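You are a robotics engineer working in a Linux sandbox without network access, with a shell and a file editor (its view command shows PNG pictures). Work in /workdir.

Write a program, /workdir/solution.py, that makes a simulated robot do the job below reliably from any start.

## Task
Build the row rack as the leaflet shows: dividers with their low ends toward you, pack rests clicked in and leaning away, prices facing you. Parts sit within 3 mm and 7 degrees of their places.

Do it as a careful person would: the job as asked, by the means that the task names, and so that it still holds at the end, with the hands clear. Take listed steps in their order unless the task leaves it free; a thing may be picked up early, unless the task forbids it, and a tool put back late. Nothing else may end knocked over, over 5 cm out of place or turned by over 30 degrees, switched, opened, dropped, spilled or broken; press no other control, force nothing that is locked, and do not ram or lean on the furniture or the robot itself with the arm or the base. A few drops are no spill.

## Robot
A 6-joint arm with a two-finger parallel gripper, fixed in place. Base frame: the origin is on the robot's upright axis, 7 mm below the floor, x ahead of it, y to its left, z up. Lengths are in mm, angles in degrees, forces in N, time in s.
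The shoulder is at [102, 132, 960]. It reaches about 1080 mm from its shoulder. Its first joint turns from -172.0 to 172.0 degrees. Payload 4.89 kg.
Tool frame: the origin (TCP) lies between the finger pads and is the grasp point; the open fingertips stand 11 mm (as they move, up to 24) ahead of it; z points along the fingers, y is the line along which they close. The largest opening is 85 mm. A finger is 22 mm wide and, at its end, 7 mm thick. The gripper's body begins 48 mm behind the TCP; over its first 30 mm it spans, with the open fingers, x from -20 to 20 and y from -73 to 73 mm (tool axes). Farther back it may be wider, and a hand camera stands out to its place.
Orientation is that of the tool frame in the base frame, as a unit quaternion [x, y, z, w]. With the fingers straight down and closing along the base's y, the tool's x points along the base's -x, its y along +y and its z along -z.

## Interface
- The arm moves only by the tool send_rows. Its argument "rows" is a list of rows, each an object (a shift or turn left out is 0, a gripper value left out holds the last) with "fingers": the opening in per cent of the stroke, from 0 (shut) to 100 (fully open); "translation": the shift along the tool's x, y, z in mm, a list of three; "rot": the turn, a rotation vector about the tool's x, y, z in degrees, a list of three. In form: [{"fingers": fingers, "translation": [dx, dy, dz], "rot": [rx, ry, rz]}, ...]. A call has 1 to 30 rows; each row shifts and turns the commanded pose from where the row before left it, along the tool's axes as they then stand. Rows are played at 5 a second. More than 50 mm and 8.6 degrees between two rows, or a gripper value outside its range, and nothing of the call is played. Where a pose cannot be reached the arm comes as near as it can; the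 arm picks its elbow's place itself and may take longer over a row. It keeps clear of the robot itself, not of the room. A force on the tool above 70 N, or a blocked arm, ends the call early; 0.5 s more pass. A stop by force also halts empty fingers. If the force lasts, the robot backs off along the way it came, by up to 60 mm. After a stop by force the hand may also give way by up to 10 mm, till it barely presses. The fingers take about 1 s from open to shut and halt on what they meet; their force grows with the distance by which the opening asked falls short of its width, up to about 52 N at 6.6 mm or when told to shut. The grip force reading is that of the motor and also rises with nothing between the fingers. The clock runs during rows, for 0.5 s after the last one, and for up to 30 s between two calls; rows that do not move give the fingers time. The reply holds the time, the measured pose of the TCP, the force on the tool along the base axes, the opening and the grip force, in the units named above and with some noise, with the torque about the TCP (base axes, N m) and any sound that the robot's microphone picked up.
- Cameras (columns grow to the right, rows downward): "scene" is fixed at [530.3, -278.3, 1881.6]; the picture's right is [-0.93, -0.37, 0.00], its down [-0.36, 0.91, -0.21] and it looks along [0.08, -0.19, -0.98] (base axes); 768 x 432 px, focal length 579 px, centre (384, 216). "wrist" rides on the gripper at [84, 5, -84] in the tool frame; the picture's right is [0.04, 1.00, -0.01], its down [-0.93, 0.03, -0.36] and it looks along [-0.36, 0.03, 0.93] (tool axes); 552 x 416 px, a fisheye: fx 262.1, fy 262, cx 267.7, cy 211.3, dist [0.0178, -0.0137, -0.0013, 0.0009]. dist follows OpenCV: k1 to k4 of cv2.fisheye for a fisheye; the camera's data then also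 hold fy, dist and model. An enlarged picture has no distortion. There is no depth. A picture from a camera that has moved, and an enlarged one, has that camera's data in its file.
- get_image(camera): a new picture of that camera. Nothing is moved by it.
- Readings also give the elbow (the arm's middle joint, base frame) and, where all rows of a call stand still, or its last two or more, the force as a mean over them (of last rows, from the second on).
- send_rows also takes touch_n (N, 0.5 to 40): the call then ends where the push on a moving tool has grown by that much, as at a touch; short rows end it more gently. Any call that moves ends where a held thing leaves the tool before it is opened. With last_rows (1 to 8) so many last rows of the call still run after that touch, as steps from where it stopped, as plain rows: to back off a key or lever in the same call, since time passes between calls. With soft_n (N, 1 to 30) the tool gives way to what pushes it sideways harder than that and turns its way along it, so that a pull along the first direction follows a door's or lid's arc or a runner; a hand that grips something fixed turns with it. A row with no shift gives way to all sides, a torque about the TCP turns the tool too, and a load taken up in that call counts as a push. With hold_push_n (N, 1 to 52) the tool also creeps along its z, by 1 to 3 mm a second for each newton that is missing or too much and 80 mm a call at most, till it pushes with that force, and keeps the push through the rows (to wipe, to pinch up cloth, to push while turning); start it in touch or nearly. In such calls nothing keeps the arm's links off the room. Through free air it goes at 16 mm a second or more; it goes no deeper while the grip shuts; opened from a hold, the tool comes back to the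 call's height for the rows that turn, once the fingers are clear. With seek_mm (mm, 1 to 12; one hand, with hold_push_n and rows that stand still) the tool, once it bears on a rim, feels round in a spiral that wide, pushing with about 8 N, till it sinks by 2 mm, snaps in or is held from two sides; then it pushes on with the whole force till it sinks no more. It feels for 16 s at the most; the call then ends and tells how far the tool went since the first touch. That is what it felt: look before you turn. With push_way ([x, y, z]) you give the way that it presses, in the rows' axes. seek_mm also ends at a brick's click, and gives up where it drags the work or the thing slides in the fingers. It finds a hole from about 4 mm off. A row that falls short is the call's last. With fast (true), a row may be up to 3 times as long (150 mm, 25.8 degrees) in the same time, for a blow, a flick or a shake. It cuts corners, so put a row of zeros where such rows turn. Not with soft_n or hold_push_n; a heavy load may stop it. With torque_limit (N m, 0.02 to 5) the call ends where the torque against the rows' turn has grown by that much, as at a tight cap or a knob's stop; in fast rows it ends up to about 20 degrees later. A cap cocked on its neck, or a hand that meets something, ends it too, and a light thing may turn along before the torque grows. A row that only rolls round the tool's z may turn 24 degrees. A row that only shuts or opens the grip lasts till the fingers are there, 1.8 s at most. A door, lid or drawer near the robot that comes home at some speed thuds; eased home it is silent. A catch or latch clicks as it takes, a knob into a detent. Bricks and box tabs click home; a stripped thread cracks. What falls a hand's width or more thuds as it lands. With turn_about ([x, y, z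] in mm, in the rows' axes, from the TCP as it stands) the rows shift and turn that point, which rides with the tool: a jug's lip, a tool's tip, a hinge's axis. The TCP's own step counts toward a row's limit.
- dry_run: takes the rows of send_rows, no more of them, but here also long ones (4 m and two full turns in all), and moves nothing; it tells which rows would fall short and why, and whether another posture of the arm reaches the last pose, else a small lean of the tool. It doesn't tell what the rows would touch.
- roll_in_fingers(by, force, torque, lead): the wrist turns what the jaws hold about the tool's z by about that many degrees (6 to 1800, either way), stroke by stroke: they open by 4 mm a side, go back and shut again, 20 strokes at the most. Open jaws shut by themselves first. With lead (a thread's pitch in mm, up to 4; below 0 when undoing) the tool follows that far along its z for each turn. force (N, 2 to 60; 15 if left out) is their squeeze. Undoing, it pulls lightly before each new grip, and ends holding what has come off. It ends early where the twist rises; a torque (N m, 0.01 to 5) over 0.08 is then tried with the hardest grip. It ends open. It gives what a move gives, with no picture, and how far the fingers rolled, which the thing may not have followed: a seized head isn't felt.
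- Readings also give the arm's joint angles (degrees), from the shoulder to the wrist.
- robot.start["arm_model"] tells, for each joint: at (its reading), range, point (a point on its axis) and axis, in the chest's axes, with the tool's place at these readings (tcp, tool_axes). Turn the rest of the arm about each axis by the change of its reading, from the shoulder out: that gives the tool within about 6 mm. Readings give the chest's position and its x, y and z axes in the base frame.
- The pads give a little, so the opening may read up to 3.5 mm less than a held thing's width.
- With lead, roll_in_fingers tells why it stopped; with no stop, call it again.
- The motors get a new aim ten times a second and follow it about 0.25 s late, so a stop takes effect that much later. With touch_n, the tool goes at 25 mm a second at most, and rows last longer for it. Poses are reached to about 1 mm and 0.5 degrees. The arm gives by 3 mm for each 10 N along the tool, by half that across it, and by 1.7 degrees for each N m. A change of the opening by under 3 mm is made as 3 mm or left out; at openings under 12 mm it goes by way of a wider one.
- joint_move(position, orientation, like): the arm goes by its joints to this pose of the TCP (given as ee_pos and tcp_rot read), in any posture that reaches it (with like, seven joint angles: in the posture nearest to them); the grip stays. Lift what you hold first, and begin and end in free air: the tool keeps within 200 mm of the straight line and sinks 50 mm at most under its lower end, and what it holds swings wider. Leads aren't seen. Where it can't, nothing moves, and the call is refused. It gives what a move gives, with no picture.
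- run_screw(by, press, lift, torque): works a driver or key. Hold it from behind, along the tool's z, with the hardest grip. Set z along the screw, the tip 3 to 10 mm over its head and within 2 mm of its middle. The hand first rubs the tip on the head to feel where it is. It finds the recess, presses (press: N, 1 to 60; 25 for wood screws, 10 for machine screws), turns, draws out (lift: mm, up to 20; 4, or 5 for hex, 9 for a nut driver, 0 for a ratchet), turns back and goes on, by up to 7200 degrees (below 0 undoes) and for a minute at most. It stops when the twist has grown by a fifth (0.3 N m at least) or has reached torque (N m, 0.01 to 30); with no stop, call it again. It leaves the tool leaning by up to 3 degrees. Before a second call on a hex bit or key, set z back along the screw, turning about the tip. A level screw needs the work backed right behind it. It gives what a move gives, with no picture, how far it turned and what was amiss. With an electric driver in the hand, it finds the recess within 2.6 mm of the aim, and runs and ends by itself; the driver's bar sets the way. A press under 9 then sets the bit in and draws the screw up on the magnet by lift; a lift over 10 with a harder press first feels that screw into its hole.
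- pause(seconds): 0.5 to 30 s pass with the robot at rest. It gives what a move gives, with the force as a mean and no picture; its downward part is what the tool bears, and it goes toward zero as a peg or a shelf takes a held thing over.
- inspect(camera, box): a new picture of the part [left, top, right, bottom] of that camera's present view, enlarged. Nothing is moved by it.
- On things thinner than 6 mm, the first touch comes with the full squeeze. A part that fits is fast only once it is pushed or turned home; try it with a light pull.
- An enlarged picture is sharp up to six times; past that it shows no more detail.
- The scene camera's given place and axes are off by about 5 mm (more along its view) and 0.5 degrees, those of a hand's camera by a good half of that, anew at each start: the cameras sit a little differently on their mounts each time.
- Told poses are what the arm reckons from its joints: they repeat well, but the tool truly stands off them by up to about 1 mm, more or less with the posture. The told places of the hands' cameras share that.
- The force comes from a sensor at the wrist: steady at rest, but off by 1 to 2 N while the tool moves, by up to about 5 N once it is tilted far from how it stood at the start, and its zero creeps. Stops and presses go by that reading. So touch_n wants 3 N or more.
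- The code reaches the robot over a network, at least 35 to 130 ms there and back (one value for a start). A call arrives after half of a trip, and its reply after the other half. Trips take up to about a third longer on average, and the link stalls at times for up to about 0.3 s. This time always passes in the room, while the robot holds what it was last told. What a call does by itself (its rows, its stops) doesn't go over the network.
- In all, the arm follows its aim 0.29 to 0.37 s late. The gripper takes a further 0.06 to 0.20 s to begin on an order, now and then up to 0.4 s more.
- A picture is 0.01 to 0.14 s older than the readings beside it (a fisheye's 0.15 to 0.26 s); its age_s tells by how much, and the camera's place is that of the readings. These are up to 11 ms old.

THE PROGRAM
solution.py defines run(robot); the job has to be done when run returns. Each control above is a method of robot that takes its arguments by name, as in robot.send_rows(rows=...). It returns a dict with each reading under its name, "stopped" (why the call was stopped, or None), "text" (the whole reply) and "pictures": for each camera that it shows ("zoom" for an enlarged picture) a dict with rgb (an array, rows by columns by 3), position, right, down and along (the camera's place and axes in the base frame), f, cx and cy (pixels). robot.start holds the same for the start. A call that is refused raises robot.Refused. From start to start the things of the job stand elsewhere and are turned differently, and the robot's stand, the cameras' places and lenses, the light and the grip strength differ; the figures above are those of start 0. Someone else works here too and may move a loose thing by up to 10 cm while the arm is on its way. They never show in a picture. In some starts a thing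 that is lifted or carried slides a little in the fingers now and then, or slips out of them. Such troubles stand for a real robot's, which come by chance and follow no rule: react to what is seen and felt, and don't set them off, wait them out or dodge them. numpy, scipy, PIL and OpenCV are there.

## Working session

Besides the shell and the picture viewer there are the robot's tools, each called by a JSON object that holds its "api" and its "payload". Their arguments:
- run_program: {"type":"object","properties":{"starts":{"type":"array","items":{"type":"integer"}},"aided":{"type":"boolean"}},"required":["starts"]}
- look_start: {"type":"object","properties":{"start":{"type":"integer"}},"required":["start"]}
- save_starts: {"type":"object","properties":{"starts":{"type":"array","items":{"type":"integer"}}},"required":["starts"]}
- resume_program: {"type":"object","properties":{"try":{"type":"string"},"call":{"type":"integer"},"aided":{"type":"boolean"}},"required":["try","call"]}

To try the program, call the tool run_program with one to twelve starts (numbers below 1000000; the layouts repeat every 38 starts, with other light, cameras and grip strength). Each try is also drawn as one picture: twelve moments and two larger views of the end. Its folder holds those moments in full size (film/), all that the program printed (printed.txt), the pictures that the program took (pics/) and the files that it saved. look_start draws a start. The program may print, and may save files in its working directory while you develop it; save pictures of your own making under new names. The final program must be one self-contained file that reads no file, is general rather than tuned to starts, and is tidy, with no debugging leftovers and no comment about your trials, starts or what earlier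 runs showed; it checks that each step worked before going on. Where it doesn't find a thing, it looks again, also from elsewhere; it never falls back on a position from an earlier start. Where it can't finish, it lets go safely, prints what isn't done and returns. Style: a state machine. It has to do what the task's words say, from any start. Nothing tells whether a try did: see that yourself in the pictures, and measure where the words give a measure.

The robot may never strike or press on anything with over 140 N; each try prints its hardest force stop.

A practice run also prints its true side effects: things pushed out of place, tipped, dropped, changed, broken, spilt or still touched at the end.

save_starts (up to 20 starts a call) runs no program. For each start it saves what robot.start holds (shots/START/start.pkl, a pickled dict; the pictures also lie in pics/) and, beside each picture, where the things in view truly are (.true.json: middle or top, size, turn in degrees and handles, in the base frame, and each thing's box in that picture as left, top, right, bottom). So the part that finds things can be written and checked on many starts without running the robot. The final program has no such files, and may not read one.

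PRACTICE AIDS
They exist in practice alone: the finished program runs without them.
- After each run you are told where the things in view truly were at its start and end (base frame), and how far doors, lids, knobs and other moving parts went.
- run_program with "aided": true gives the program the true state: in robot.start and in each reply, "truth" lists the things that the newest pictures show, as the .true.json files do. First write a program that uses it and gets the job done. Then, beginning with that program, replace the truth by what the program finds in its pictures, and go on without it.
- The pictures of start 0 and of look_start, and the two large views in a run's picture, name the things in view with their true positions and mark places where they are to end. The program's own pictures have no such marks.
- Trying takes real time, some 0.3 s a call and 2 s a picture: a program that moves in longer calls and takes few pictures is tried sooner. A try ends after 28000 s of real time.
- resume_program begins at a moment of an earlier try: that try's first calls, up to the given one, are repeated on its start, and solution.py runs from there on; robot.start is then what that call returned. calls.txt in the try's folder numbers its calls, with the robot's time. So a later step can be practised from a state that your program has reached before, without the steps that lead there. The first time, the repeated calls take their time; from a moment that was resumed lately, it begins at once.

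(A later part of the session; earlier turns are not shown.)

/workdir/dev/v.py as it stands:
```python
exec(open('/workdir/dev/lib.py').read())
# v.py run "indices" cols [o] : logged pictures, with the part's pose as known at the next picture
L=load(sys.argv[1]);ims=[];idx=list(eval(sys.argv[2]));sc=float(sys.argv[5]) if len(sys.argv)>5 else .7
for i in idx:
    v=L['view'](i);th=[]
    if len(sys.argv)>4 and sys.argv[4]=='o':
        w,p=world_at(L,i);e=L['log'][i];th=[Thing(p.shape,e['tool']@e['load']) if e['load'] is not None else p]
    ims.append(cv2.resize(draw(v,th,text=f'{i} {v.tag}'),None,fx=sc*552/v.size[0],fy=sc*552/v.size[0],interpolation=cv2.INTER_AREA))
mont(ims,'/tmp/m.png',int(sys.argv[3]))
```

```bash
cd /workdir && python dev/v.py 038_start114009 "131,132,133,134,135,136,137,140,143" 3 && cat src/90_job.py
```

```text
# --------------------------------------------------------------------------- the job, as a state machine

MOST_ROUNDS = 3          # of looking for the kit, and of checking the finished rack
MOST_MISSES = 4          # mishaps with a part in the hand, after which it is put aside
MOST_TRIES = 30          # takes and mishaps after which a part is given up
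TOLERANCE = (2.6, 5.5)   # how far off its home, in mm and degrees, a part may be seen


class State(enum.Enum):
    SURVEY = enum.auto()     # find the base and the board, calibrate the cameras
    STOCK = enum.auto()      # read the leaflet, find the parts, map what else stands about
    CHOOSE = enum.auto()     # name the next part
    LOCATE = enum.auto()     # measure where it is
    SEARCH = enum.auto()     # look for it if it isn't where it was
    JUDGE = enum.auto()      # tell whether it sits in a home of its
    PLAN = enum.auto()       # choose a grip and a place, or a drag
    DRAG = enum.auto()       # slide it to where it can be taken
    SLIDE = enum.auto()      # slide the base out of its way, or back again
    TAKE = enum.auto()       # lift it
    PUT = enum.auto()        # set it into its home, or down on its way there
    RETHINK = enum.auto()    # after a failed put: measure the grip anew and choose a place anew
    ASIDE = enum.auto()      # where that doesn't help: put it on the table
    WITHDRAW = enum.auto()   # where the arm finds no way: rise by feel and draw back
    INSPECT = enum.auto()    # check the whole rack
    FINISH = enum.auto()     # tell what isn't done, empty the hand and draw it back
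    DONE = enum.auto()


def sits_in(part, T, home, leeway=1.0):
    """Whether a part seen at pose T is in a home; it can't truly be lower than the home's floor."""
    off = shift(*-part.shape.middle) @ inverse(home.T) @ T @ shift(*part.shape.middle)
    off[2, 3] = max(off[2, 3], off[2, 3] / 3)
    return np.all(np.divide(gap(np.eye(4), off), TOLERANCE) < leeway)


class Builder:
    """Each state is the method of its name, which gives the next state or raises Trouble."""

    def __init__(self, robot):
        self.arm = Arm(robot)
        self.eyes = Eyes(robot, self.arm)
        self.mover = Mover(self.arm, self.eyes)
        self.world = self.part = self.match = self.hop = self.track = None
        self.views, self.failed_looks, self.misses, self.inspections = [], 0, 0, 0
        self.slides = []   # the poses that the base is yet to be slid to, the next one last

    def run(self):
        state = State.SURVEY
        while state is not State.DONE:
            try:
                state = getattr(self, state.name.lower())()
            except Trouble as trouble:
                print(f"{state.name}: {trouble}")
                state = self.after(state, trouble)

    def after(self, state, trouble):
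        """The state to go on with after a trouble."""
        if state in (State.SURVEY, State.STOCK):
            self.failed_looks += 1
            return State.SURVEY if self.failed_looks < MOST_ROUNDS else State.FINISH
        if state in (State.INSPECT, State.FINISH):
            return State(state.value + 1)
        if state is State.SLIDE:
            return State.CHOOSE
        self.part.tries, self.misses = self.part.tries + 1, self.misses + 1
        if isinstance(trouble, Blocked):   # what was mapped right beside the part may be the part itself
            off = self.part.shape.distance(apply(inverse(self.part.T), self.world.clutter))
            self.world.clutter, self.part.blocked = self.world.clutter[off > 20], self.part.blocked + 1
        if isinstance(trouble, Dropped):
            self.part.T, self.part.last_spot, self.mover.load = None, self.arm.tool[:3, 3], None
            self.part.haunts = [T for T in (self.match.T, self.hop.place.T) if np.hypot(*(T - self.arm.tool)[:2, 3]) < 70]
        return State.WITHDRAW if isinstance(trouble, Stuck) and state is not State.WITHDRAW else self.go_on()

    def go_on(self):
        if not self.mover.load:
            return State.CHOOSE
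        if self.misses <= MOST_MISSES:
            return State.RETHINK
        return State.ASIDE if self.misses <= 2 * MOST_MISSES else State.FINISH

    def survey(self):
        self.mover.park()
        self.world, self.views = survey(self.mover, self.eyes, 25 * self.failed_looks)
        return State.STOCK

    def stock(self):
        world, reliefs = self.world, overviews(self.mover, self.eyes, 25 * self.failed_looks)
        views = [*self.views[1:], *(relief.view for relief in reliefs), *scene_tiles(self.mover, self.eyes)]
        place_leaflet(world, views)
        world.parts = kit_parts(world, self.arm, read_leaflet(world, views))
        take_stock(views, world, np.vstack([relief.points for relief in reliefs]))
        world.clutter = clutter_in(world, reliefs)
        return State.CHOOSE

    def choose(self):
        left = [part for part in self.world.parts if not part.home and part.tries < MOST_TRIES and part.blocked < 5]
        steps = [part.kind for part in left]
        self.part = min(left, key=lambda part: (part.blocked > 2, steps.index(part.kind), part.blocked > 1), default=None)
        if self.part:
            return State.LOCATE
        if self.slides and all(part.home for part in self.world.parts):
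            return State.SLIDE
        return State.INSPECT if self.inspections < MOST_ROUNDS else State.FINISH

    def locate(self):
        part, self.match = self.part, Match()
        if part.T is not None:
            part.last_spot, part.haunts = part.middle, [part.T]
        return State.JUDGE if self.check(part.haunts) > SURE else State.SEARCH

    def check(self, guesses):
        """Looks closely at guessed poses till the part is surely found; gives the best score so far."""
        for guess in guesses:
            if self.match.score <= SURE:
                self.match = best_of([self.match, look_closely(self.mover, self.eyes, self.part, guess)])
        return self.match.score

    def search(self):
        part, self.part.T, self.part.price_seen = self.part, None, False
        if part.last_spot is not None and self.check(candidates_near(self.mover, self.eyes, part, part.last_spot)) > SEEN:
            return State.JUDGE
        if self.check(candidates_anywhere(self.mover, self.eyes, part)) > SEEN:
            return State.JUDGE
        part.tries += MOST_TRIES // 2
        raise Trouble(f"a {part.kind.name} is nowhere to be seen")

    def judge(self):
        part, world, views = self.part, self.world, self.match.views
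        part.T = self.match.T
        world.clutter = unexplained(world, world.clutter)
        if part.kind.name != "pack rest" and part.kind.lies(part.T):
            lying = world.terrain(but=part).settled(part.kind, part.T)
            part.T = lying if np.all(np.less(gap(lying, part.T), (3, 5))) else part.T
        if part.kind.name == "fence":
            turn_by_price(views, world, part)
        home = min(part.homes, key=lambda place: gap(place.T, part.T)[0])
        if gap(home.T, part.T)[0] < 15 and track_host(views, self.mover, world.base, 12) and sits_in(part, part.T, home):
            if part.kind.name == "fence" and not part.price_seen:
                raise Trouble("the price on the fence is not to be seen")
            if part.kind.name != "pack rest" or part.clicked:
                part.home = home
        return State.CHOOSE if part.home else State.PLAN

    def plan(self):
        part, world = self.part, self.world
        self.hop = plan_hop(self.arm, world, part)
        if self.hop.cost > AWKWARD and part.kind.lies(part.T):
            if not self.slides and self.handle() and hemmed_in(world, part):
                self.slides = [world.base.T, world.base.T @ shift(y=SLIDE_BACK)]
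                return State.SLIDE
            self.track = plan_drag(self.arm, world, part, self.hop.cost - 20)
            if self.track is not None:
                return State.DRAG
        if self.hop.place is None:
            raise Blocked(f"there is no way to take the {part.kind.name} home")
        return State.TAKE

    def drag(self):
        part = self.part
        drag(self.mover, self.track)
        part.T, part.tries = self.track[-1] @ inverse(self.track[0]) @ part.T, part.tries + 1
        part.T = self.world.terrain(but=part).settled(part.kind, shift(z=20) @ part.T)
        part.drag_aims.append(part.T)
        return State.CHOOSE

    def handle(self):
        """The fitted pack rest that is nearest to the middle of the base."""
        rests = [part for part in self.world.parts if part.home and part.clicked]
        return min(rests, key=lambda part: abs(part.home.local[0, 3]), default=None)

    def slide(self):
        slide_base(self.mover, self.handle(), self.slides.pop())
        find_hosts(self.mover, self.eyes)
        return State.CHOOSE

    def take(self):
        part, (_, tool, grip, _) = self.part, self.hop
        part.tries += 1
        self.arm.bad_poses.append(tool)
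        self.mover.travel([shift(*HOVER * way_out(tool)) @ tool], part.kind.widths[grip] + CLEARANCE)
        if not still_there(self.eyes.zoom("wrist", part.corners), self.world, part):
            raise Trouble(f"the {part.kind.name} is no longer where it was")
        try:
            take(self.mover, part, tool, grip)
        except Trouble:
            if not self.mover.load:
                let_go(self.mover, part)
            raise
        self.arm.bad_poses.pop()
        part.clicked, part.drag_aims, self.misses = False, [], 0
        return State.PUT

    def put(self):
        arm, mover, part, place = self.arm, self.mover, self.part, self.hop.place
        bring_over(mover, self.eyes, part, place)
        free, arm.heard = arm.force, ""
        if not lower(mover, place):
            arm.nudge(HOVER * place.up, 10)
            arm.settle_aim()
            raise Trouble(f"the {part.kind.name} did not go in")
        clicked = part.kind.name == "pack rest" and place in part.homes and click_in(arm, place, free)
        arm.ease(free)
        let_go(mover, part)
        part.clicked = clicked and "pop" not in arm.heard
        return State.CHOOSE

    def rethink(self):
        part, grip = self.part, self.hop.grip
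        self.arm.bad_poses.append(self.hop.place.T @ part.kind.grips[grip])
        show_load(self.mover, self.eyes, part)
        takes = np.where(np.arange(len(part.kind.grips)) == grip, 0, np.inf)
        place = ways_home(self.arm, self.world, part, takes)[1][grip]
        if place is None:
            return State.ASIDE
        self.hop = self.hop._replace(place=place)
        return State.PUT

    def aside(self):
        set_aside(self.mover, self.part, self.hop.tool)
        return State.CHOOSE

    def withdraw(self):
        self.arm.nudge(50 * Z + 20 * unit(self.arm.kinematics.origin - self.arm.tool[:3, 3]), touch_n=8)
        self.mover.park()
        return self.go_on()

    def inspect(self):
        world, self.inspections = self.world, self.inspections + 1
        views = views_of(self.mover, self.eyes, world.base.corners, 330, 50, 3)
        if not track_host(views, self.mover, world.base, 12):
            find_hosts(self.mover, self.eyes)
        fitted = [part for part in world.parts if part.home]
        for part in fitted:
            match = best_match(views, world, part, [part.T @ turn(X * lean) for lean in (-3, 0, 3)])
            if match.score < SEEN or not sits_in(part, match.T, part.home, 1.4):
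                part.home = None
        return State.FINISH if all(part.home for part in fitted) else State.CHOOSE

    def finish(self):
        parts = self.world.parts if self.world else []
        missing = [part.kind.name for part in parts if not part.home] if parts else ["any part"]
        print("Not fitted: " + ", ".join(missing) if missing else "The rack is built.")
        if self.mover.load:
            self.aside()
        self.mover.park()
        return State.DONE


def run(robot):
    Builder(robot).run()
```

View /tmp/m.png

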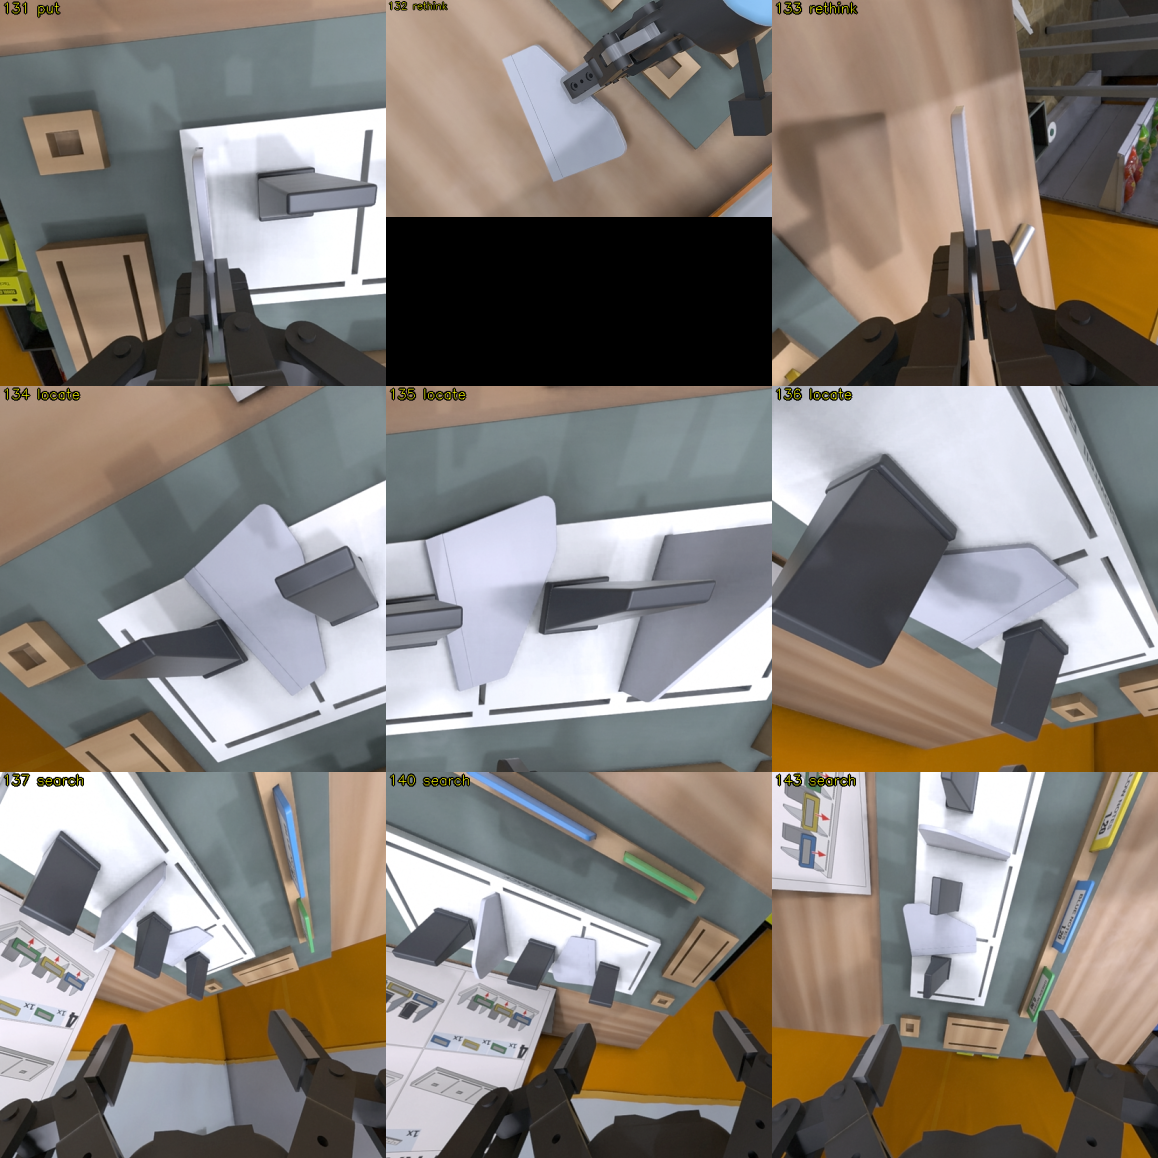

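```bash
cd /workdir && cat src/65_find.py src/67_track.py
```

```text
# --------------------------------------------------------------------------- finding the leaflet and the parts

SEEN, SURE = 0.5, 0.68   # shares of its edges that show where a part may be, and where it surely is
BASELINE = 35.0          # between pictures that are compared for heights
COARSE, FINE = (5, 4, 3, 2, 1.5, 1), (2, 2, 1.5, 1)

Match = collections.namedtuple("Match", "score T views", defaults=(0.0, None, ()))
Relief = collections.namedtuple("Relief", "view points")


def scene_tiles(mover, eyes):
    """Sharp pictures of the whole table from the scene camera, with the arm out of the way."""
    mover.park()
    return [eyes.zoom("scene", apply(mover.world.board.T, block(x, y, 540, 320, [TABLE_TOP])))
            for x in (-200, 340) for y in (-250, 70)]


def relief_round(mover, eyes, spot):
    """A wide wrist picture round a spot, with the points in space that two more from a little aside bring out."""
    here, triple = mover.arm.aim, [eyes.zoom("wrist", spot + disc(300, 100))]
    for aside in BASELINE * mover.world.board.T[:3, :2].T:
        goals = np.array([shift(*aside) @ here, shift(*-aside) @ here])
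        mover.travel(goals[np.argsort(-mover.kinematics.solve(goals)[1])])
        triple.append(eyes.zoom("wrist", spot + disc(300, 100)))
    return Relief(triple[0], triangulate(mover.world, *triple))


def overviews(mover, eyes, yaw):
    """Reliefs that together show all of the table more than once."""
    world, reliefs = mover.world, []
    for row, y in enumerate((-300, -130, 40)):
        for x in range(-300, 501, 200)[::(-1) ** row]:
            spot = world.on_board(x, y, MAT_TOP)[:3, 3]
            with contextlib.suppress(Stuck):
                mover.look_at(spot, 330, like=from_above(world, spot, 330, yaw))
                reliefs.append(relief_round(mover, eyes, spot))
    if len(reliefs) < 9:
        raise Stuck("too little of the table can be looked at")
    return reliefs


def place_leaflet(world, views):
    """Finds the leaflet: the stretch of paper that leans somewhere behind the board."""
    stand, along = world.on_board(*LEAFLET_FOOT) @ turn(X * LEAFLET_SLOPE), np.arange(-500, 500, 2)
    strip = apply(stand, grid(along, range(25, 45, 4), [0]))
    paper = np.cumsum(resemblance(views, paperiness, strip).reshape(len(along), -1).mean(axis=1) - 0.45)
    right = np.argmax(paper - np.minimum.accumulate(paper))
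    left, right = along[np.argmin(paper[:right + 1])], along[right]
    size, T = (right - left) / LEAFLET_SIZE[0], stand @ shift((left + right) / 2)
    if not 0.75 < size < 1.3:
        raise Trouble("the leaflet is not to be seen")
    sheet, cameras = leaflet_shape(LEAFLET_SIZE[0], size, 2), [view.camera for view in views]
    x = fit(views, sheet, lambda v: (T @ twist(v) @ np.diag([*[1 + v[6]] * 3, 1]), cameras),
            (10, 10, 10, 0.3, 0.3, 0.3, 0.03), (20, 16, 12, 9, 6, 4, 3), white=True)
    world.leaflet = Thing(leaflet_shape(LEAFLET_SIZE[0], size * (1 + x[6])), T @ twist(x))


def read_leaflet(world, views):
    """The colours of the fences that the leaflet draws, from left to right."""
    sheet, colours = world.leaflet, []
    to_paper = -34 * sheet.T[:3, 1]
    for spots in DRAWN_FENCES:
        patches = [apply(sheet.T, sheet.shape.scale * (grid(range(-11, 12), range(-8, 9), [0]) + at)) for at in spots]
        tones = [chroma(view.colours(patch)).mean() - chroma(view.colours(patch + to_paper)).mean()
                 for view in views for patch in patches if view.shows(np.vstack([patch, patch + to_paper])).all()]
        colours.append(complex(np.median(np.real(tones or 0)), np.median(np.imag(tones or 0))))
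    if min(map(abs, colours)) < 0.03 or min(abs(np.angle(a / b)) for a, b in itertools.combinations(colours, 2)) < 0.5:
        raise Trouble("the colours on the leaflet can't be told apart")
    return colours


def best_of(matches):
    return max(matches, key=lambda match: match.score, default=Match())


def collides(world, part, points):
    """Whether points of a part reach through the leaflet, or lie where another part already is."""
    distances = {other: other.shape.distance(apply(inverse(other.T), points)) for other in world.things(part)}
    taken = any(distance.clip(0).mean() < 4 for other, distance in distances.items() if other in world.parts)
    return taken or distances[world.leaflet].min() < -6


def best_match(views, world, part, guesses):
    """How well the pictures bear out the best of some guesses at a part's pose, and that pose made exact."""
    shape, others = part.shape, world.things(part)
    inner = 0.8 * shape.points[::4] + 0.2 * shape.points.mean(axis=0)

    def match(T, reaches):
        near = clearest(views, apply(T, shape.middle), 7)
        T = refine(near, shape, T, (5, 5, 5, 8, 8, 8), reaches, others)
        if collides(world, part, apply(T, inner)):
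            return Match(0.0, T, near)
        coloured = ramp(resemblance(near, part.likeness, apply(T, inner), others).mean(), 0, 0.35)
        if part.kind.name != "fence":   # in the shade, grey takes on the colour of what is near
            coloured = max(coloured, 0.88)
        shares = [view.shows(apply(T, part.kind.bulk[::3]) + Z, others).mean() for view in near]
        twice_in_sight = ramp(sorted([0, 0, *shares])[-2], 0.2, 0.5)
        return Match(support(near, shape, T, others) * coloured * twice_in_sight, T, near)

    best = best_of(match(T, reaches) for T in guesses for reaches in (COARSE, FINE))
    for _ in range(2):
        if 0.3 < best.score < 0.88:   # the fit may have caught an edge next to the right one
            steps = np.vstack([np.eye(3), -np.eye(3)]) * 2.5
            best = best_of([best, *(match(best.T @ shift(*step), FINE) for step in steps)])
    return best


def standing_guesses(views, world, part, spots, yaws):
    """The likeliest upright poses of a plate round about some spots of the board."""
    poses = [world.on_board(0, 0, MAT_TOP + 1.5) @ turn(Z * yaw) for yaw in yaws]
    offsets = world.scale * spots @ world.board.T[:3, :3].T
    views = clearest(views, poses[0][:3, 3] + offsets.mean(axis=0), 10)
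    return [T for _, T in search(views, part.shape, part.likeness, poses, offsets, 2, world.things(part), 4)]


def likely_spots(views, world, part, points, count):
    """The middles of those clusters of raised points that are coloured most like a part."""
    points = points[np.unique(np.round(points / 4), axis=0, return_index=True)[1]]
    weights, spots = 0.05 + resemblance(views, part.likeness, points, world.things(part)), []
    near = KDTree(points).query_ball_point(points, part.shape.radius)
    while len(spots) < count and weights.any():
        cluster = max(near, key=lambda members: weights[members].sum())
        spots.append(np.average(points[cluster], axis=0, weights=weights[cluster]))
        weights[cluster] = 0
    return spots


def lying_guesses(views, world, part, spots, rises):
    """The likeliest poses of a part that lies about some spots, on the ground there or raised off it."""
    offsets = (world.ground(spots) + np.outer(rises, Z)[:, None]).reshape(-1, 3)
    lying = [turn(Z * yaw) @ T for yaw in range(0, 360, 8) for T in part.kind.lying]
    hits = [hit for some in np.array_split(offsets, len(offsets) // 12000 + 1)
            for hit in search(views, part.shape, part.likeness, lying, some, 3, world.things(part), 8)]
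    return [T for _, T in sorted(hits, key=lambda hit: -hit[0])[:8]]


def bands(views, world, part, T):
    """The colours across the front of a fence at pose T, and which of them show, in each picture that faces it."""
    band = apply(T, world.scale * grid(range(-29, 30), [-PLATE / 2], range(20, 26))).reshape(59, -1, 3)
    facing = [view for view in views if unit(part.middle - view.eye) @ T[:3, 1] > 0.2]
    return [(view.colours(band), view.shows(band, world.things(part))) for view in facing]


def label_evidence(fronts):
    """How much whiter than coloured a fence's front shows."""
    return sum(np.mean(shown * (1 - 2 * ramp(np.abs(chroma(rgb)), 0.17, 0.3))) for rgb, shown in fronts)


def figure_evidence(fronts):
    """How much more print a fence's label shows on its right than on its left."""
    total = 0.0
    for rgb, shown in fronts:
        strokes = np.abs(rgb[2:] - rgb[:-2])
        left, right = strokes[:17].mean(), strokes[-17:].mean()
        total += ramp(shown.mean(), 0.85, 1) * (right - left) / (right + left + 1)
    return total


def turn_by_price(views, world, part):
    """Settles which way round and up a fence is: the white label is on its front, the price on the label's right."""
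    round_about, upended = half_turn(Z, part.shape.middle), half_turn(Y, part.shape.middle)
    front, back = (label_evidence(bands(views, world, part, T)) for T in (part.T, part.T @ round_about))
    if front - back + 0.5 * part.price_seen < 0:
        part.T = part.T @ round_about
    upright = figure_evidence(bands(views, world, part, part.T))
    if upright < -0.5:
        part.T = part.T @ upended
    part.price_seen |= abs(upright) > 0.5


def take_stock(views, world, raised):
    """Looks for each part where such parts are laid out; those that aren't seen there keep no pose."""
    def adopt(part, guesses):
        match = best_match(views, world, part, guesses)
        part.T = match.T if match.score > SEEN else None

    rests, dividers, fences = (list(same) for _, same in itertools.groupby(world.parts, lambda part: part.kind))
    for part, at in zip(dividers, DIVIDER_HOLDERS):
        in_slot = [world.on_board(*at, HOLDER_FLOOR) @ turn(Z * yaw) @ turn(X * lean)
                   for yaw in (-90, 90) for lean in (-4, 0, 4)]
        spots = grid(range(-30, 31, 2), range(-24, 25, 2), [0]) + (*at, 0)
        adopt(part, in_slot + standing_guesses(views, world, part, spots, [*range(-111, -68, 3), *range(69, 112, 3)]))
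    for part in fences:
        adopt(part, standing_guesses(views, world, part, grid(range(-170, 171, 2), range(-190, -100, 2), [0]),
                                     range(-24, 25, 3)))
    spots = likely_spots(views, world, rests[0], unexplained(world, raised), 6)
    found = [best_match(views, world, rests[0], lying_guesses(clearest(views, spot, 5), world, rests[0],
                                                              spot + disc(30, 3), (-4, 0, 4, 9, 14))) for spot in spots]
    for part in rests:
        adopt(part, [match.T for match in found if match.score > SEEN])


# --------------------------------------------------------------------------- keeping track of things

def views_of(mover, eyes, points, distance, margin, count, **wishes):
    """Wrist pictures of some points from several sides."""
    views = []
    for _ in range(count):
        mover.look_at((points.min(axis=0) + points.max(axis=0)) / 2, distance, views, **wishes)
        views.append(eyes.zoom("wrist", points, margin))
    return views


def track_host(views, mover, host, radius):
    """Updates the pose of the base or the board, and of what is fitted; tells whether it was seen within a radius."""
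    world, white = mover.world, host is mover.world.base
    others = world.things(host) + ([Thing(mover.load.shape, mover.arm.tool @ mover.load.T)] if mover.load else [])
    turned = [host.T @ turn(Z * yaw) for yaw in 1.5 * np.arange(-(radius // 6), radius // 6 + 1)]
    guesses = search(views, host.shape, anything, turned, disc(radius, 2.5), 2.5, others, 2, 180)
    fits = [refine(views, host.shape, T, (3, 3, 0.05, 0.02, 0.02, 1), (3, 2, 1.5, 1, 0.7), others, white)
            for T in (host.T, *(T for _, T in guesses))]
    scores = [support(views, host.shape, T, others, white) for T in fits]
    if max(scores) < 0.45:
        return False
    world.move(host, fits[np.argmax(scores)])
    return True


def find_hosts(mover, eyes):
    """Finds the board and the base anew after one of them has been moved."""
    world = mover.world
    views = views_of(mover, eyes, world.base.corners, 360, 120, 3)
    if not (track_host(views, mover, world.board, 120) and track_host(views, mover, world.base, 120)):
        raise Trouble("the base is no longer to be seen")


def nearby_guesses(views, world, part, T):
    """The likeliest poses of a part near one, or near its look-alikes."""
    middle, guesses = apply(T, part.shape.middle), [T]
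    offsets = np.vstack([disc(16, 2) + Z * rise for rise in (-6, -3, 0, 3, 6)])
    for start in T @ part.kind.look_alikes:
        poses = [turn_about(rotvec, middle) @ start for rotvec in grid((-8, 0, 8), (-8, 0, 8), range(-12, 13, 4))]
        guesses += [T for _, T in search(views, part.shape, part.likeness, poses, offsets, 2, world.things(part), 3)]
    return guesses


def look_closely(mover, eyes, part, guess):
    """Matches a part to pictures from near by, about where it is guessed to be."""
    facing = None if part.kind.name == "pack rest" else -guess[:3, 1]
    views = views_of(mover, eyes, apply(guess, part.shape.corners), 200, 35, 3, facing=facing, but=part)
    return best_match(views, mover.world, part, nearby_guesses(views, mover.world, part, guess))


def tumbled_guesses(views, world, part, spot):
    """The likeliest poses of a part that stands or leans near a spot, in any way."""
    poses = [pose(rotation) @ shift(*-part.shape.middle) for rotation in Rotation.random(3000, 1).as_matrix()]
    poses += [turn(Z * yaw) @ shift(*-part.shape.middle) for yaw in range(0, 360, 8)]
    spots = np.vstack([spot + disc(30, 5) + Z * rise for rise in range(-24, 9, 8)])
    return [T for _, T in search(clearest(views, spot, 3), part.shape, part.likeness, poses, spots, 5,
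                                 world.things(part), 12, 36)]


def candidates(world, part, reliefs, area):
    """The likeliest poses of a lost part in wide pictures of an area."""
    views, chosen = [relief.view for relief in reliefs], []
    raised = unexplained(world, np.vstack([relief.points for relief in reliefs]))
    guesses = [[T] for T in lying_guesses(views, world, part, area, [0])]
    guesses += [tumbled_guesses(views, world, part, spot) for spot in likely_spots(views, world, part, raised, 3)]
    for match in sorted((best_match(views, world, part, some) for some in guesses), key=lambda match: -match.score):
        if match.score > 0.7 * SEEN and all(max(gap(match.T, T)) > 10 for T in chosen):
            chosen.append(match.T)
    return chosen[:4]


def candidates_near(mover, eyes, part, spot):
    spot, reliefs = mover.world.ground(spot[None])[0], []
    for _ in range(3):
        mover.look_at(spot, 300, [relief.view for relief in reliefs])
        reliefs.append(relief_round(mover, eyes, spot))
    return candidates(mover.world, part, reliefs, spot + disc(170, 3))


def candidates_anywhere(mover, eyes, part):
    table = apply(mover.world.board.T, grid(*(np.arange(low, high, 3) for low, high in zip(*TABLE)), [0]))
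    return candidates(mover.world, part, overviews(mover, eyes, 5 * part.tries), table)
```

```bash
cd /workdir && cat src/50_world.py src/40_kit.py
```

```text
# --------------------------------------------------------------------------- what stands where

MARGINS = (0.0, 1.5, 3.0, 6.0, 9.0, 15.0)   # sideways clearances that are told apart
BODY_LEVEL = 3                              # the hand's body always keeps at least this one of them
LEDGE = 3.5                                 # a lying part doesn't slide up a step this high
TALLEST = 125.0                             # what has not been looked at is taken to be this high
BACK_WALL = 320.0                           # nothing goes farther back than the leaflet's top
HEADROOM, HEADROOM_FROM = 570.0, -60.0      # the arm stays this low over the back of the table


class Terrain:
    """The heights of all that stands on the table, mapped in the board's frame."""
    CELL, LOW, HIGH = 1.5, np.array([-720.0, -600.0]), np.array([840.0, 420.0])

    def __init__(self, board, table, things, clutter=()):
        self.into = inverse(board)
        heights = np.full(self.cells(self.HIGH) + 1, table, np.float32)
        clutter = apply(self.into, np.reshape(clutter, (-1, 3)))
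        np.maximum.at(heights, tuple(self.cells(clutter).T), clutter[:, 2])
        heights = cv2.morphologyEx(cv2.dilate(heights, None), cv2.MORPH_CLOSE, np.ones((25, 25)))
        heights[:, self.cells(np.array([0, BACK_WALL]))[1]:] = 2000
        for thing in things:
            for solid in thing.shape.solids:
                self.add(heights, apply(self.into @ thing.T, solid))
        self.levels = [cv2.dilate(heights, cv2.getStructuringElement(cv2.MORPH_ELLIPSE, (size, size)))
                       for size in (2 * int(margin / self.CELL) + 1 for margin in MARGINS)]
        reach = np.hypot(*np.mgrid[-5:6, -5:6]) * 8 * self.CELL
        self.for_links = ndimage.grey_dilation(self.levels[-1][::8, ::8], footprint=reach < LINK_RADIUS,
                                               structure=np.sqrt(np.maximum(LINK_RADIUS ** 2 - reach ** 2, 0)))

    def cells(self, points):
        return ((np.clip(points[..., :2], self.LOW, self.HIGH) - self.LOW) / self.CELL + 0.5).astype(int)

    def add(self, heights, corners):
        cells = self.cells(corners)
        low, high = cells.min(axis=0), cells.max(axis=0) + 1
        covered = np.zeros(high - low, np.uint8)
        cv2.fillConvexPoly(covered, cv2.convexHull((cells - low)[:, ::-1].astype(np.int32)), 1)
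        inside = np.argwhere(covered) + low
        planes = ConvexHull(corners).equations
        planes = planes[planes[:, 2] > 0.15]
        top = (-((inside * self.CELL + self.LOW) @ planes[:, :2].T + planes[:, 3]) / planes[:, 2]).min(axis=1)
        heights[tuple(inside.T)] = np.maximum(heights[tuple(inside.T)], top)

    def above(self, points, level=0):
        """How high points are over the heights within one of the margins."""
        points = apply(self.into, points)
        cells = self.cells(points)
        return points[..., 2] - self.levels[level][cells[..., 0], cells[..., 1]]

    def settled(self, kind, T):
        """The pose into which a lying part sinks and tips when it is pressed down at its centre."""
        centre, points = apply(T, kind.centre), apply(T, kind.bulk)
        above = self.above(points)
        ground = np.column_stack([(points - centre)[:, :2], -above])[above > -LEDGE]
        planes = ConvexHull(np.vstack([ground, block(0, 0, 9, 9, (-999, -998))])).equations
        *normal, offset = max(planes[planes[:, 2] > 1e-6], key=lambda plane: plane[3] / plane[2])
        return shift(z=-offset / normal[2]) @ turn_about(np.degrees(np.cross(Z, normal)), centre) @ T

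    def clears_links(self, spheres):
        spheres = apply(self.into, spheres)
        cells = self.cells(spheres) // 8
        low_enough = (spheres[..., 2] + LINK_RADIUS < HEADROOM) | (spheres[..., 1] + LINK_RADIUS < HEADROOM_FROM)
        return np.all(low_enough & (spheres[..., 2] > self.for_links[cells[..., 0], cells[..., 1]] + 5), axis=-1)

    def room(self, poses, hand):
        """The widest margin that the hand keeps at each pose; negative where it would hit something."""
        room, alive = np.full(len(poses), -1.0), np.arange(len(poses))
        for level, margin in enumerate(MARGINS):
            alive = alive[self.above(apply(poses[alive], hand.finger_points), level).min(axis=1) > 0]
            if level == 0 or level > BODY_LEVEL:
                alive = alive[self.above(apply(poses[alive], hand.body_points), max(level, BODY_LEVEL)).min(axis=1) > 2]
            room[alive] = margin
        return room


class Part(Thing):
    """A part of the kit; its pose is None while it is held or lost."""

    def __init__(self, kind, likeness, homes):
        super().__init__(kind.shape, None)
        self.kind, self.likeness, self.homes = kind, likeness, homes
        self.home = None          # the one of its homes that it has been seen to sit in
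        self.last_spot = None     # where it was when it got lost
        self.haunts = []          # poses to look at first if it is lost
        self.drag_aims = []       # poses that it was to be dragged to since it was last lifted
        self.clicked = False      # whether a pack rest has been pressed home where it now is
        self.price_seen = False   # whether a fence's price has shown which way round and up it is
        self.tries = 0            # takes, drags and mishaps
        self.blocked = 0          # how often no way was found to take it


class World:
    """All that is known of the table."""

    def __init__(self, base, scale):
        self.scale = scale
        self.base = Thing(base_shape(scale), base)
        self.board = Thing(board_shape(scale), levelled(base))
        self.leaflet = Thing(leaflet_shape(850, 1.08), self.on_board(*LEAFLET_FOOT) @ turn(X * LEAFLET_SLOPE))
        self.parts = []
        self.clutter = None   # points on things that don't belong to the kit, once they have been looked for

    def on_board(self, x, y, z):
        return self.board.T @ shift(*self.scale * np.array([x, y, z]))

    def on_base(self, x, y, z):
        return self.base.T @ shift(*self.scale * np.array([x, y, z]))

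    def move(self, host, T):
        """Notes a new pose of the board or the base, and of the parts that are fitted."""
        host.T = T
        for part in self.parts:
            part.T = part.home.T if part.home else part.T

    def ground(self, points):
        """The points on the table, the board or the base under some points."""
        bare = Terrain(self.board.T, TABLE_TOP * self.scale, [self.board, self.base])
        return points - np.outer(bare.above(points, BODY_LEVEL), Z)

    def things(self, but=None):
        return [t for t in (self.board, self.base, self.leaflet, *self.parts) if t is not but and t.T is not None]

    def terrain(self, but=None):
        if self.clutter is None:
            return Terrain(self.board.T, TALLEST, [self.leaflet])
        return Terrain(self.board.T, TABLE_TOP * self.scale, self.things(but), self.clutter)


# --------------------------------------------------------------------------- getting about

LIFTS = (0, 25, 50, 80, 120, 170)   # how far the hand may rise at the beginning and sink at the end of a way
ARCHES = (0, 6, 12)                 # by how many degrees the shoulder may raise the arm in between


class Mover:
    """Takes the hand, and what it holds, clear of everything to a pose or to a place to look from."""

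    def __init__(self, arm, eyes):
        self.arm, self.eyes, self.kinematics = arm, eyes, arm.kinematics
        self.world = None
        self.load = None   # the held part, with its pose in the tool frame

    def swing(self, start, end, arch=0):
        """Poses, a row apart, by which the joints turn evenly from one pose to another."""
        def path(count):
            raised = np.outer(np.sin(np.linspace(0, np.pi, count)), (0, arch, 0, arch, 0, 0))
            return self.kinematics.forward(np.linspace(*self.kinematics.solve(np.array([start, end]))[0], count) - raised)

        poses = path(13)
        longest = np.max([np.divide(gap(a, b), (ROW_MM, ROW_DEG)) for a, b in zip(poses, poses[1:])])
        return list(path(int(12 * longest) + 2))

    def airy(self, poses, hand, terrain, height=15.0, least_spare=1.0):
        """At which poses the arm, the hand and its load are well clear of everything."""
        points = [hand.finger_points, hand.body_points]
        if self.load:
            points.append(apply(self.load.T, self.load.shape.points))
        q, spare = self.kinematics.solve(poses)
        clear = terrain.above(apply(poses, np.vstack(points)), len(MARGINS) - 1).min(axis=1) > height
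        return clear & (spare > least_spare) & terrain.clears_links(self.kinematics.spheres(q))

    def routes(self, start, goal, hand, terrain):
        """Clear ways up, across and down from one pose to another: those with ample room first, and of them the lowest."""
        spare = min(self.kinematics.solve(start[None])[1][0], 0) - 1.5
        lifts = sorted(itertools.product(LIFTS, LIFTS), key=sum)
        for height, arch, (first, last) in itertools.product((20 if self.load else 45, 10), ARCHES, lifts):
            needs = hand, terrain, height, spare
            up, over = shift(z=first) @ start, shift(z=last) @ goal
            if self.airy(np.array([up, over]), *needs).all():
                path = self.swing(up, over, arch)
                between = [blend(a, b, 0.5) for a, b in zip(path, path[1:])]
                if self.airy(np.array([*path, *between]), *needs).all():
                    rise = self.arm.steps(start, up, 25) + [up] if first else []
                    sink = [over] + self.arm.steps(over, goal, 25) if last else []
                    yield [*rise, *path[1:], *sink]

    def travel(self, goals, opening=None):
        """Goes to the first of the goals to which there is a way."""
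        hand = self.arm.hand(*sorted((self.arm.opening, opening or self.arm.opening)))
        terrain = self.world and self.world.terrain()
        for goal in goals:
            paths = self.routes(self.arm.aim, goal, hand, terrain) if terrain else [self.swing(self.arm.aim, goal)[1:]]
            path = next(filter(self.arm.can_follow, itertools.islice(paths, 12)), None)
            if path:
                self.arm.follow(path, opening, settle=3)
                self.arm.settle_aim()
                return
        raise Stuck("there is no clear way for the arm")

    def park(self):
        """Draws the arm back to where it leaves the scene camera the freest view of the table."""
        camera, origin = self.eyes.scene_camera, self.kinematics.origin
        if self.world:
            height, watched = self.world.board.T[2, 3] + 190, apply(self.world.board.T, disc(1, 0.25) * (450, 300, 0))
        else:
            height = self.arm.aim[2, 3]
            watched = camera[:3, 3] + camera[:3, 2] * (height - 300 - camera[2, 3]) / camera[2, 2] + disc(300, 75)
        ahead = heading(watched.mean(axis=0) - origin)
        poses = np.array([shift(*origin[:2], height) @ turn(Z * (ahead + aside)) @ frame(-X, -Z, X * radius)
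                          for aside in range(-30, 61, 10) for radius in (340, 400)])
        q, spare = self.kinematics.solve(poses)
        links = self.kinematics.spheres(q)[:, :, None] - camera[:3, 3]
        freedom = np.minimum(angle_between(links, watched - camera[:3, 3]), 10).mean(axis=(1, 2))
        order = np.argsort(1e-4 * np.abs(q - self.arm.joints).max(axis=1) - freedom * (spare > 0))
        self.travel(poses[order])

    def look_at(self, target, distance, earlier=(), like=None, facing=None, but=None):
        """Brings the wrist camera before a point: from a new side, near the tool pose like, or before a plate's face."""
        board, camera = self.world.board.T, self.arm.camera
        poses = []
        for yaw, lean, aside in itertools.product(range(0, 360, 15), (0, 18, 36), (-0.4, 0, 0.4)):
            T = board @ turn(Z * yaw) @ frame(X, -Z) @ turn(-Y * lean)
            poses.append(shift(*target - apply(T @ camera, distance * unit((aside, -0.25, 1)))) @ T)
        poses = np.array(poses)
        poses = poses[self.airy(poses, self.arm.hand(STROKE), self.world.terrain())]
        q, spare = self.kinematics.solve(poses)
        eyes = (poses @ camera)[:, :3, 3]
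        wish = self.kinematics.solve((self.arm.aim if like is None else like)[None])[0]
        cost = np.abs(q - wish).max(axis=1) + 0.2 * np.abs(q - wish).sum(axis=1) + 60 * ramp(spare, 8, 0)
        for view in earlier:
            cost += 400 * ramp(angle_between(eyes - target, view.eye - target), 40, 0)
        if facing is not None:
            before = unit(eyes - target) @ facing
            cost += 600 * ramp(np.abs(before) if earlier else before, 0.33, 0)
        probes = target + grid((-15, 15), (-15, 15), (0, 10))
        for thing in self.world.things(but):
            if thing in self.world.parts and np.linalg.norm(thing.middle - target) < 150:
                cost += [150 * thing.hides(eye, probes).mean() for eye in eyes]
        self.travel(poses[np.argsort(cost)[:6]], None if self.load else STROKE)


# --------------------------------------------------------------------------- the kit
# Sizes at scale 1. The base's and the board's frames lie at the middle of the base's top as the kit is laid out:
# x to the right, y away from the builder. A part's frame lies at the middle of its foot, with z up when it is fitted.

PITCH = 101.15
PLATE = 3.9
SLOT_DEPTH = 10.0
MAT_TOP, TABLE_TOP, HOLDER_TOP, HOLDER_FLOOR = -17.0, -26.0, -4.8, -14.3
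DIVIDER_SLOTS = [((i - 1.5) * PITCH, 3.25) for i in range(4)]
FENCE_SLOTS = [((i - 1) * PITCH, -51.75) for i in range(3)]
SOCKETS = [((i - 1) * PITCH, 18.5) for i in range(3)]
REST_HOLDERS = [(233.7, -152.5), (233.7, 62.0), (-233.7, 62.0)]
DIVIDER_HOLDERS = [(side * 233.7 + step, -61.9) for side in (-1, 1) for step in (-23.85, 23.85)]
FENCE_HOLDERS = [((i - 1) * 119.2, -143.3) for i in range(3)]
TABLE = (-470.0, -420.0), (700.0, 270.0)
LEAFLET_FOOT, LEAFLET_SLOPE, LEAFLET_SIZE = (0.0, 135.0, -20.0), 60.0, (420.0, 305.0)
DRAWN_FENCES = [[(x + 32.2 * i, 69 - 8 * i, 0) for x in (-173.5, -39.5)] for i in range(3)]   # in its last drawings


def base_shape(scale):
    holes = [(DIVIDER_SLOTS, 4.4, 95.7), (FENCE_SLOTS, 88.6, 4.4), (SOCKETS, 19.4, 13.5)]
    return Shape([block(0, 0, 324.4, 126.2, (MAT_TOP, 0))],
                 [rim(*at, length, width, 0) for places, length, width in holes for at in places], 3.0, scale)


def board_shape(scale):
    solids = [block(0, -33.5, 591, 295.6, (TABLE_TOP, MAT_TOP)), block(*FENCE_HOLDERS[1], 352.4, 21, (MAT_TOP, -2.2))]
    solids += [block(side * 233.7, -61.9, 76.3, 114.1, (MAT_TOP, -1.1)) for side in (-1, 1)]
    solids += [block(*at, 42, 34.2, (MAT_TOP, HOLDER_TOP)) for at in REST_HOLDERS]
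    return Shape(solids, [rim(*at, 19.6, 13.8, HOLDER_TOP) for at in REST_HOLDERS], 4.0, scale)


def leaflet_shape(width, scale, backing=40.0):
    return Shape([block(0, LEAFLET_SIZE[1] / 2, width, LEAFLET_SIZE[1], (-backing, 0))], (), 6.0, scale)


def plate_shape(corners, scale):
    return Shape([[(x, y, z) for x, z in rounded(corners) for y in (-PLATE / 2, PLATE / 2)]], (), 2.5, scale)


def brightness(rgb):
    return ramp(rgb.min(axis=-1), 60, 170)


def anything(rgb):
    return np.full(rgb.shape[:-1], UNSEEN)


def chroma(rgb):
    """Colour without brightness, as a complex number: the angle is the hue, the size the saturation."""
    return rgb @ np.exp(2j * np.pi * np.arange(3) / 3) / (rgb.max(axis=-1) + 12)


def paperiness(rgb):
    return ramp(rgb.min(axis=-1), 40, 80) * ramp(np.abs(chroma(rgb)), 0.16, 0.08)


def greyness(rgb):
    """Grey, but neither white like the base nor greenish like the board."""
    colour = chroma(rgb)
    green = np.real(colour / np.exp(2.4j))
    return ramp(rgb.max(axis=-1), 215, 170) * ramp(np.abs(colour), 0.3, 0.15) * ramp(green, 0.09, 0.045)


def blackness(rgb):
    return ramp(rgb.max(axis=-1), 150, 50) * greyness(rgb)


def hue_likeness(colour):
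    return lambda rgb: ramp(np.abs(np.angle(chroma(rgb) / colour, deg=True)), 48, 18) * ramp(np.abs(chroma(rgb)), 0.15, 0.35)


class Kind:
    """A kind of part: its shape, the ways it lies on a flat top, and the ways to grip it."""

    def __init__(self, name, shape, arm):
        self.name, self.shape, self.arm = name, shape, arm
        self.probes = np.vstack([shape.corners, shape.points[::6]])
        box = zip(shape.corners.min(axis=0), shape.corners.max(axis=0))
        lattice = grid(*(np.linspace(low, high, int((high - low) / 4.5) + 2) for low, high in box))
        self.bulk = np.vstack([shape.corners, lattice[shape.distance(lattice) < 0.1]])
        self.centre = self.bulk.mean(axis=0)
        self.grips, self.widths, self.costs, self.by_edges = np.zeros((0, 4, 4)), np.zeros(0), np.zeros(0), np.zeros(0, bool)
        self.lying = []
        self.look_alikes = [np.eye(4)]   # turned like this, the part looks much the same

    def lies_on(self, *sides):
        """Notes the poses in which the part lies on those faces of its hull that look most nearly to the sides."""
        faces = ConvexHull(self.shape.corners).equations
        for side in sides:
            down = faces[np.argmax(faces[:, :3] @ side), :3]
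            T = inverse(frame(unit(np.cross(down, Z if abs(down[2]) < 0.9 else Y)), -down, self.shape.middle))
            self.lying.append(shift(z=-apply(T, self.shape.corners)[:, 2].min()) @ T)

    def lies(self, T):
        """Whether a part at pose T lies rather than stands."""
        return max((T @ inverse(lying))[2, 2] for lying in self.lying) > 0.8

    def add_grips(self, closing, width, way, anchors, depths, swing, cost=0.0, by_edges=False):
        """Adds grips that come in along a way, or swung off it, and reach some depth past an anchor point."""
        scale = self.shape.scale
        hand, pad = self.arm.hand(scale * width + CLEARANCE), grid(range(-10, 11, 2), [0], range(-30, 0))
        found = []
        for anchor, depth, angle, side in itertools.product(anchors, depths, range(-swing, swing + 1, 8), (-1, 1)):
            z, tilt = apply(turn(closing * angle), unit(way)), np.radians(abs(angle))
            tip = scale * np.array(anchor) + z * (scale * depth - PAD / 2 * np.sin(tilt)) / np.cos(tilt)
            if by_edges:   # only the foremost corners of the pads touch the part
                tip = scale * np.array(anchor) + way * depth + np.cross(closing, z) * np.sign(angle) * PAD / 2
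            at_tip = frame(np.cross(side * closing, z), z, tip)
            grip = at_tip @ shift(z=-tip_ahead(scale * width))
            area = 2 * np.sum(self.shape.distance(apply(at_tip, pad)) < 0)
            if (by_edges or area >= 100) and hand.shape.distance(apply(inverse(grip), self.probes)).min() > 2:
                found.append((grip, scale * width, cost + 40 * ramp(area, 420, 60) ** 2, by_edges))
        old = (self.grips, self.widths, self.costs, self.by_edges)
        self.grips, self.widths, self.costs, self.by_edges = (np.concatenate(pair) for pair in zip(old, zip(*found)))


def rest_kind(scale, arm):
    """A wedge that leans toward +y, on a foot with a tenon under it."""
    wedge = [(x, y, z) for x in (-16.75, 16.75) for y, z in ((-11.8, 17.6), (11.8, 17.6), (14.8, 78.3), (6.9, 78.3))]
    tenon = np.vstack([block(0, 0, 19, 13.3, (1.9, 10)), block(0, 0, 17, 11.3, [0.4])])
    kind = Kind("pack rest", Shape([wedge, block(0, 0, 33.6, 29.8, (10, 17.6)), tenon], (), 2.0, scale), arm)
    front, back = unit((0, -0.94, 0.33)), unit((0, 1, 0.02))
    kind.lies_on(front, back, X, -X)
    kind.look_alikes.append(half_turn((0, 0.15, 1), (0, -2.5, 0)))
    for way in (front, back):
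        kind.add_grips(X, 33.6, way, [(0, 2.5, 38), (0, 4.5, 47)], (6.5, 4), 72)
        kind.add_grips(X, 33.6, way, [(0, 0, 16), (0, 1.5, 28)], (7, 3, 0, -3, -6), 56, 5)
    kind.add_grips(X, 33.6, -Z, [(0, 4, 55)], (13,), 40)
    for way in (X, -X):
        kind.add_grips(unit((0, 1, -0.16)), 20, way, [(0, 3.8, 46)], (10,), 64, 40)
    return kind


def divider_kind(scale, arm):
    """A plate whose low end is at -x."""
    outline = [(-47.6, 0, 0), (47.6, 0, 0), (47.6, 71, 7.5), (19, 71, 15), (-47.6, 33.8, 3.5)]
    kind = Kind("divider", plate_shape(outline, scale), arm)
    kind.lies_on(Y, -Y)
    kind.look_alikes += [turn(Z * 180), half_turn((1, 0, 0.26), (-47.6, 0, 15.8))]
    kind.add_grips(Y, PLATE, -Z, [(-8, 0, 42), (8, 0, 50), (28, 0, 56)], (11, 4), 56)
    kind.add_grips(Y, PLATE, Z, [(0, 0, 12), (28, 0, 12)], (9,), 48, 15)
    kind.add_grips(Y, PLATE, X, [(-36, 0, 13)], (10, 4), 56, 15)
    kind.add_grips(Y, PLATE, -X, [(36, 0, 13), (36, 0, 54)], (10, 4), 56, 15)
    for way in (Y, -Y):
        kind.add_grips(Z, 71, way, [(31, 0, 35.5)], (1.2,), 48, 40, True)
    return kind


def fence_kind(scale, arm):
    """A plate whose price is on the face at -y."""
    kind = Kind("fence", plate_shape([(-43.6, 0, 0), (43.6, 0, 0), (43.6, 44, 5), (-43.6, 44, 5)], scale), arm)
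    kind.lies_on(Y, -Y)
    kind.add_grips(Y, PLATE, -Z, [(0, 0, 33)], (10, 4), 48)
    kind.add_grips(Y, PLATE, -Z, [(-26, 0, 33), (26, 0, 33)], (10, 4), 56, 8)
    for side in (-1, 1):
        kind.add_grips(Y, PLATE, -side * X, [(32 * side, 0, 12), (32 * side, 0, 31)], (10, 4), 56, 15)
    for way in (Y, -Y):
        kind.add_grips(Z, 44, way, [(-27, 0, 22), (27, 0, 22)], (1.2,), 48, 40, True)
    return kind
```

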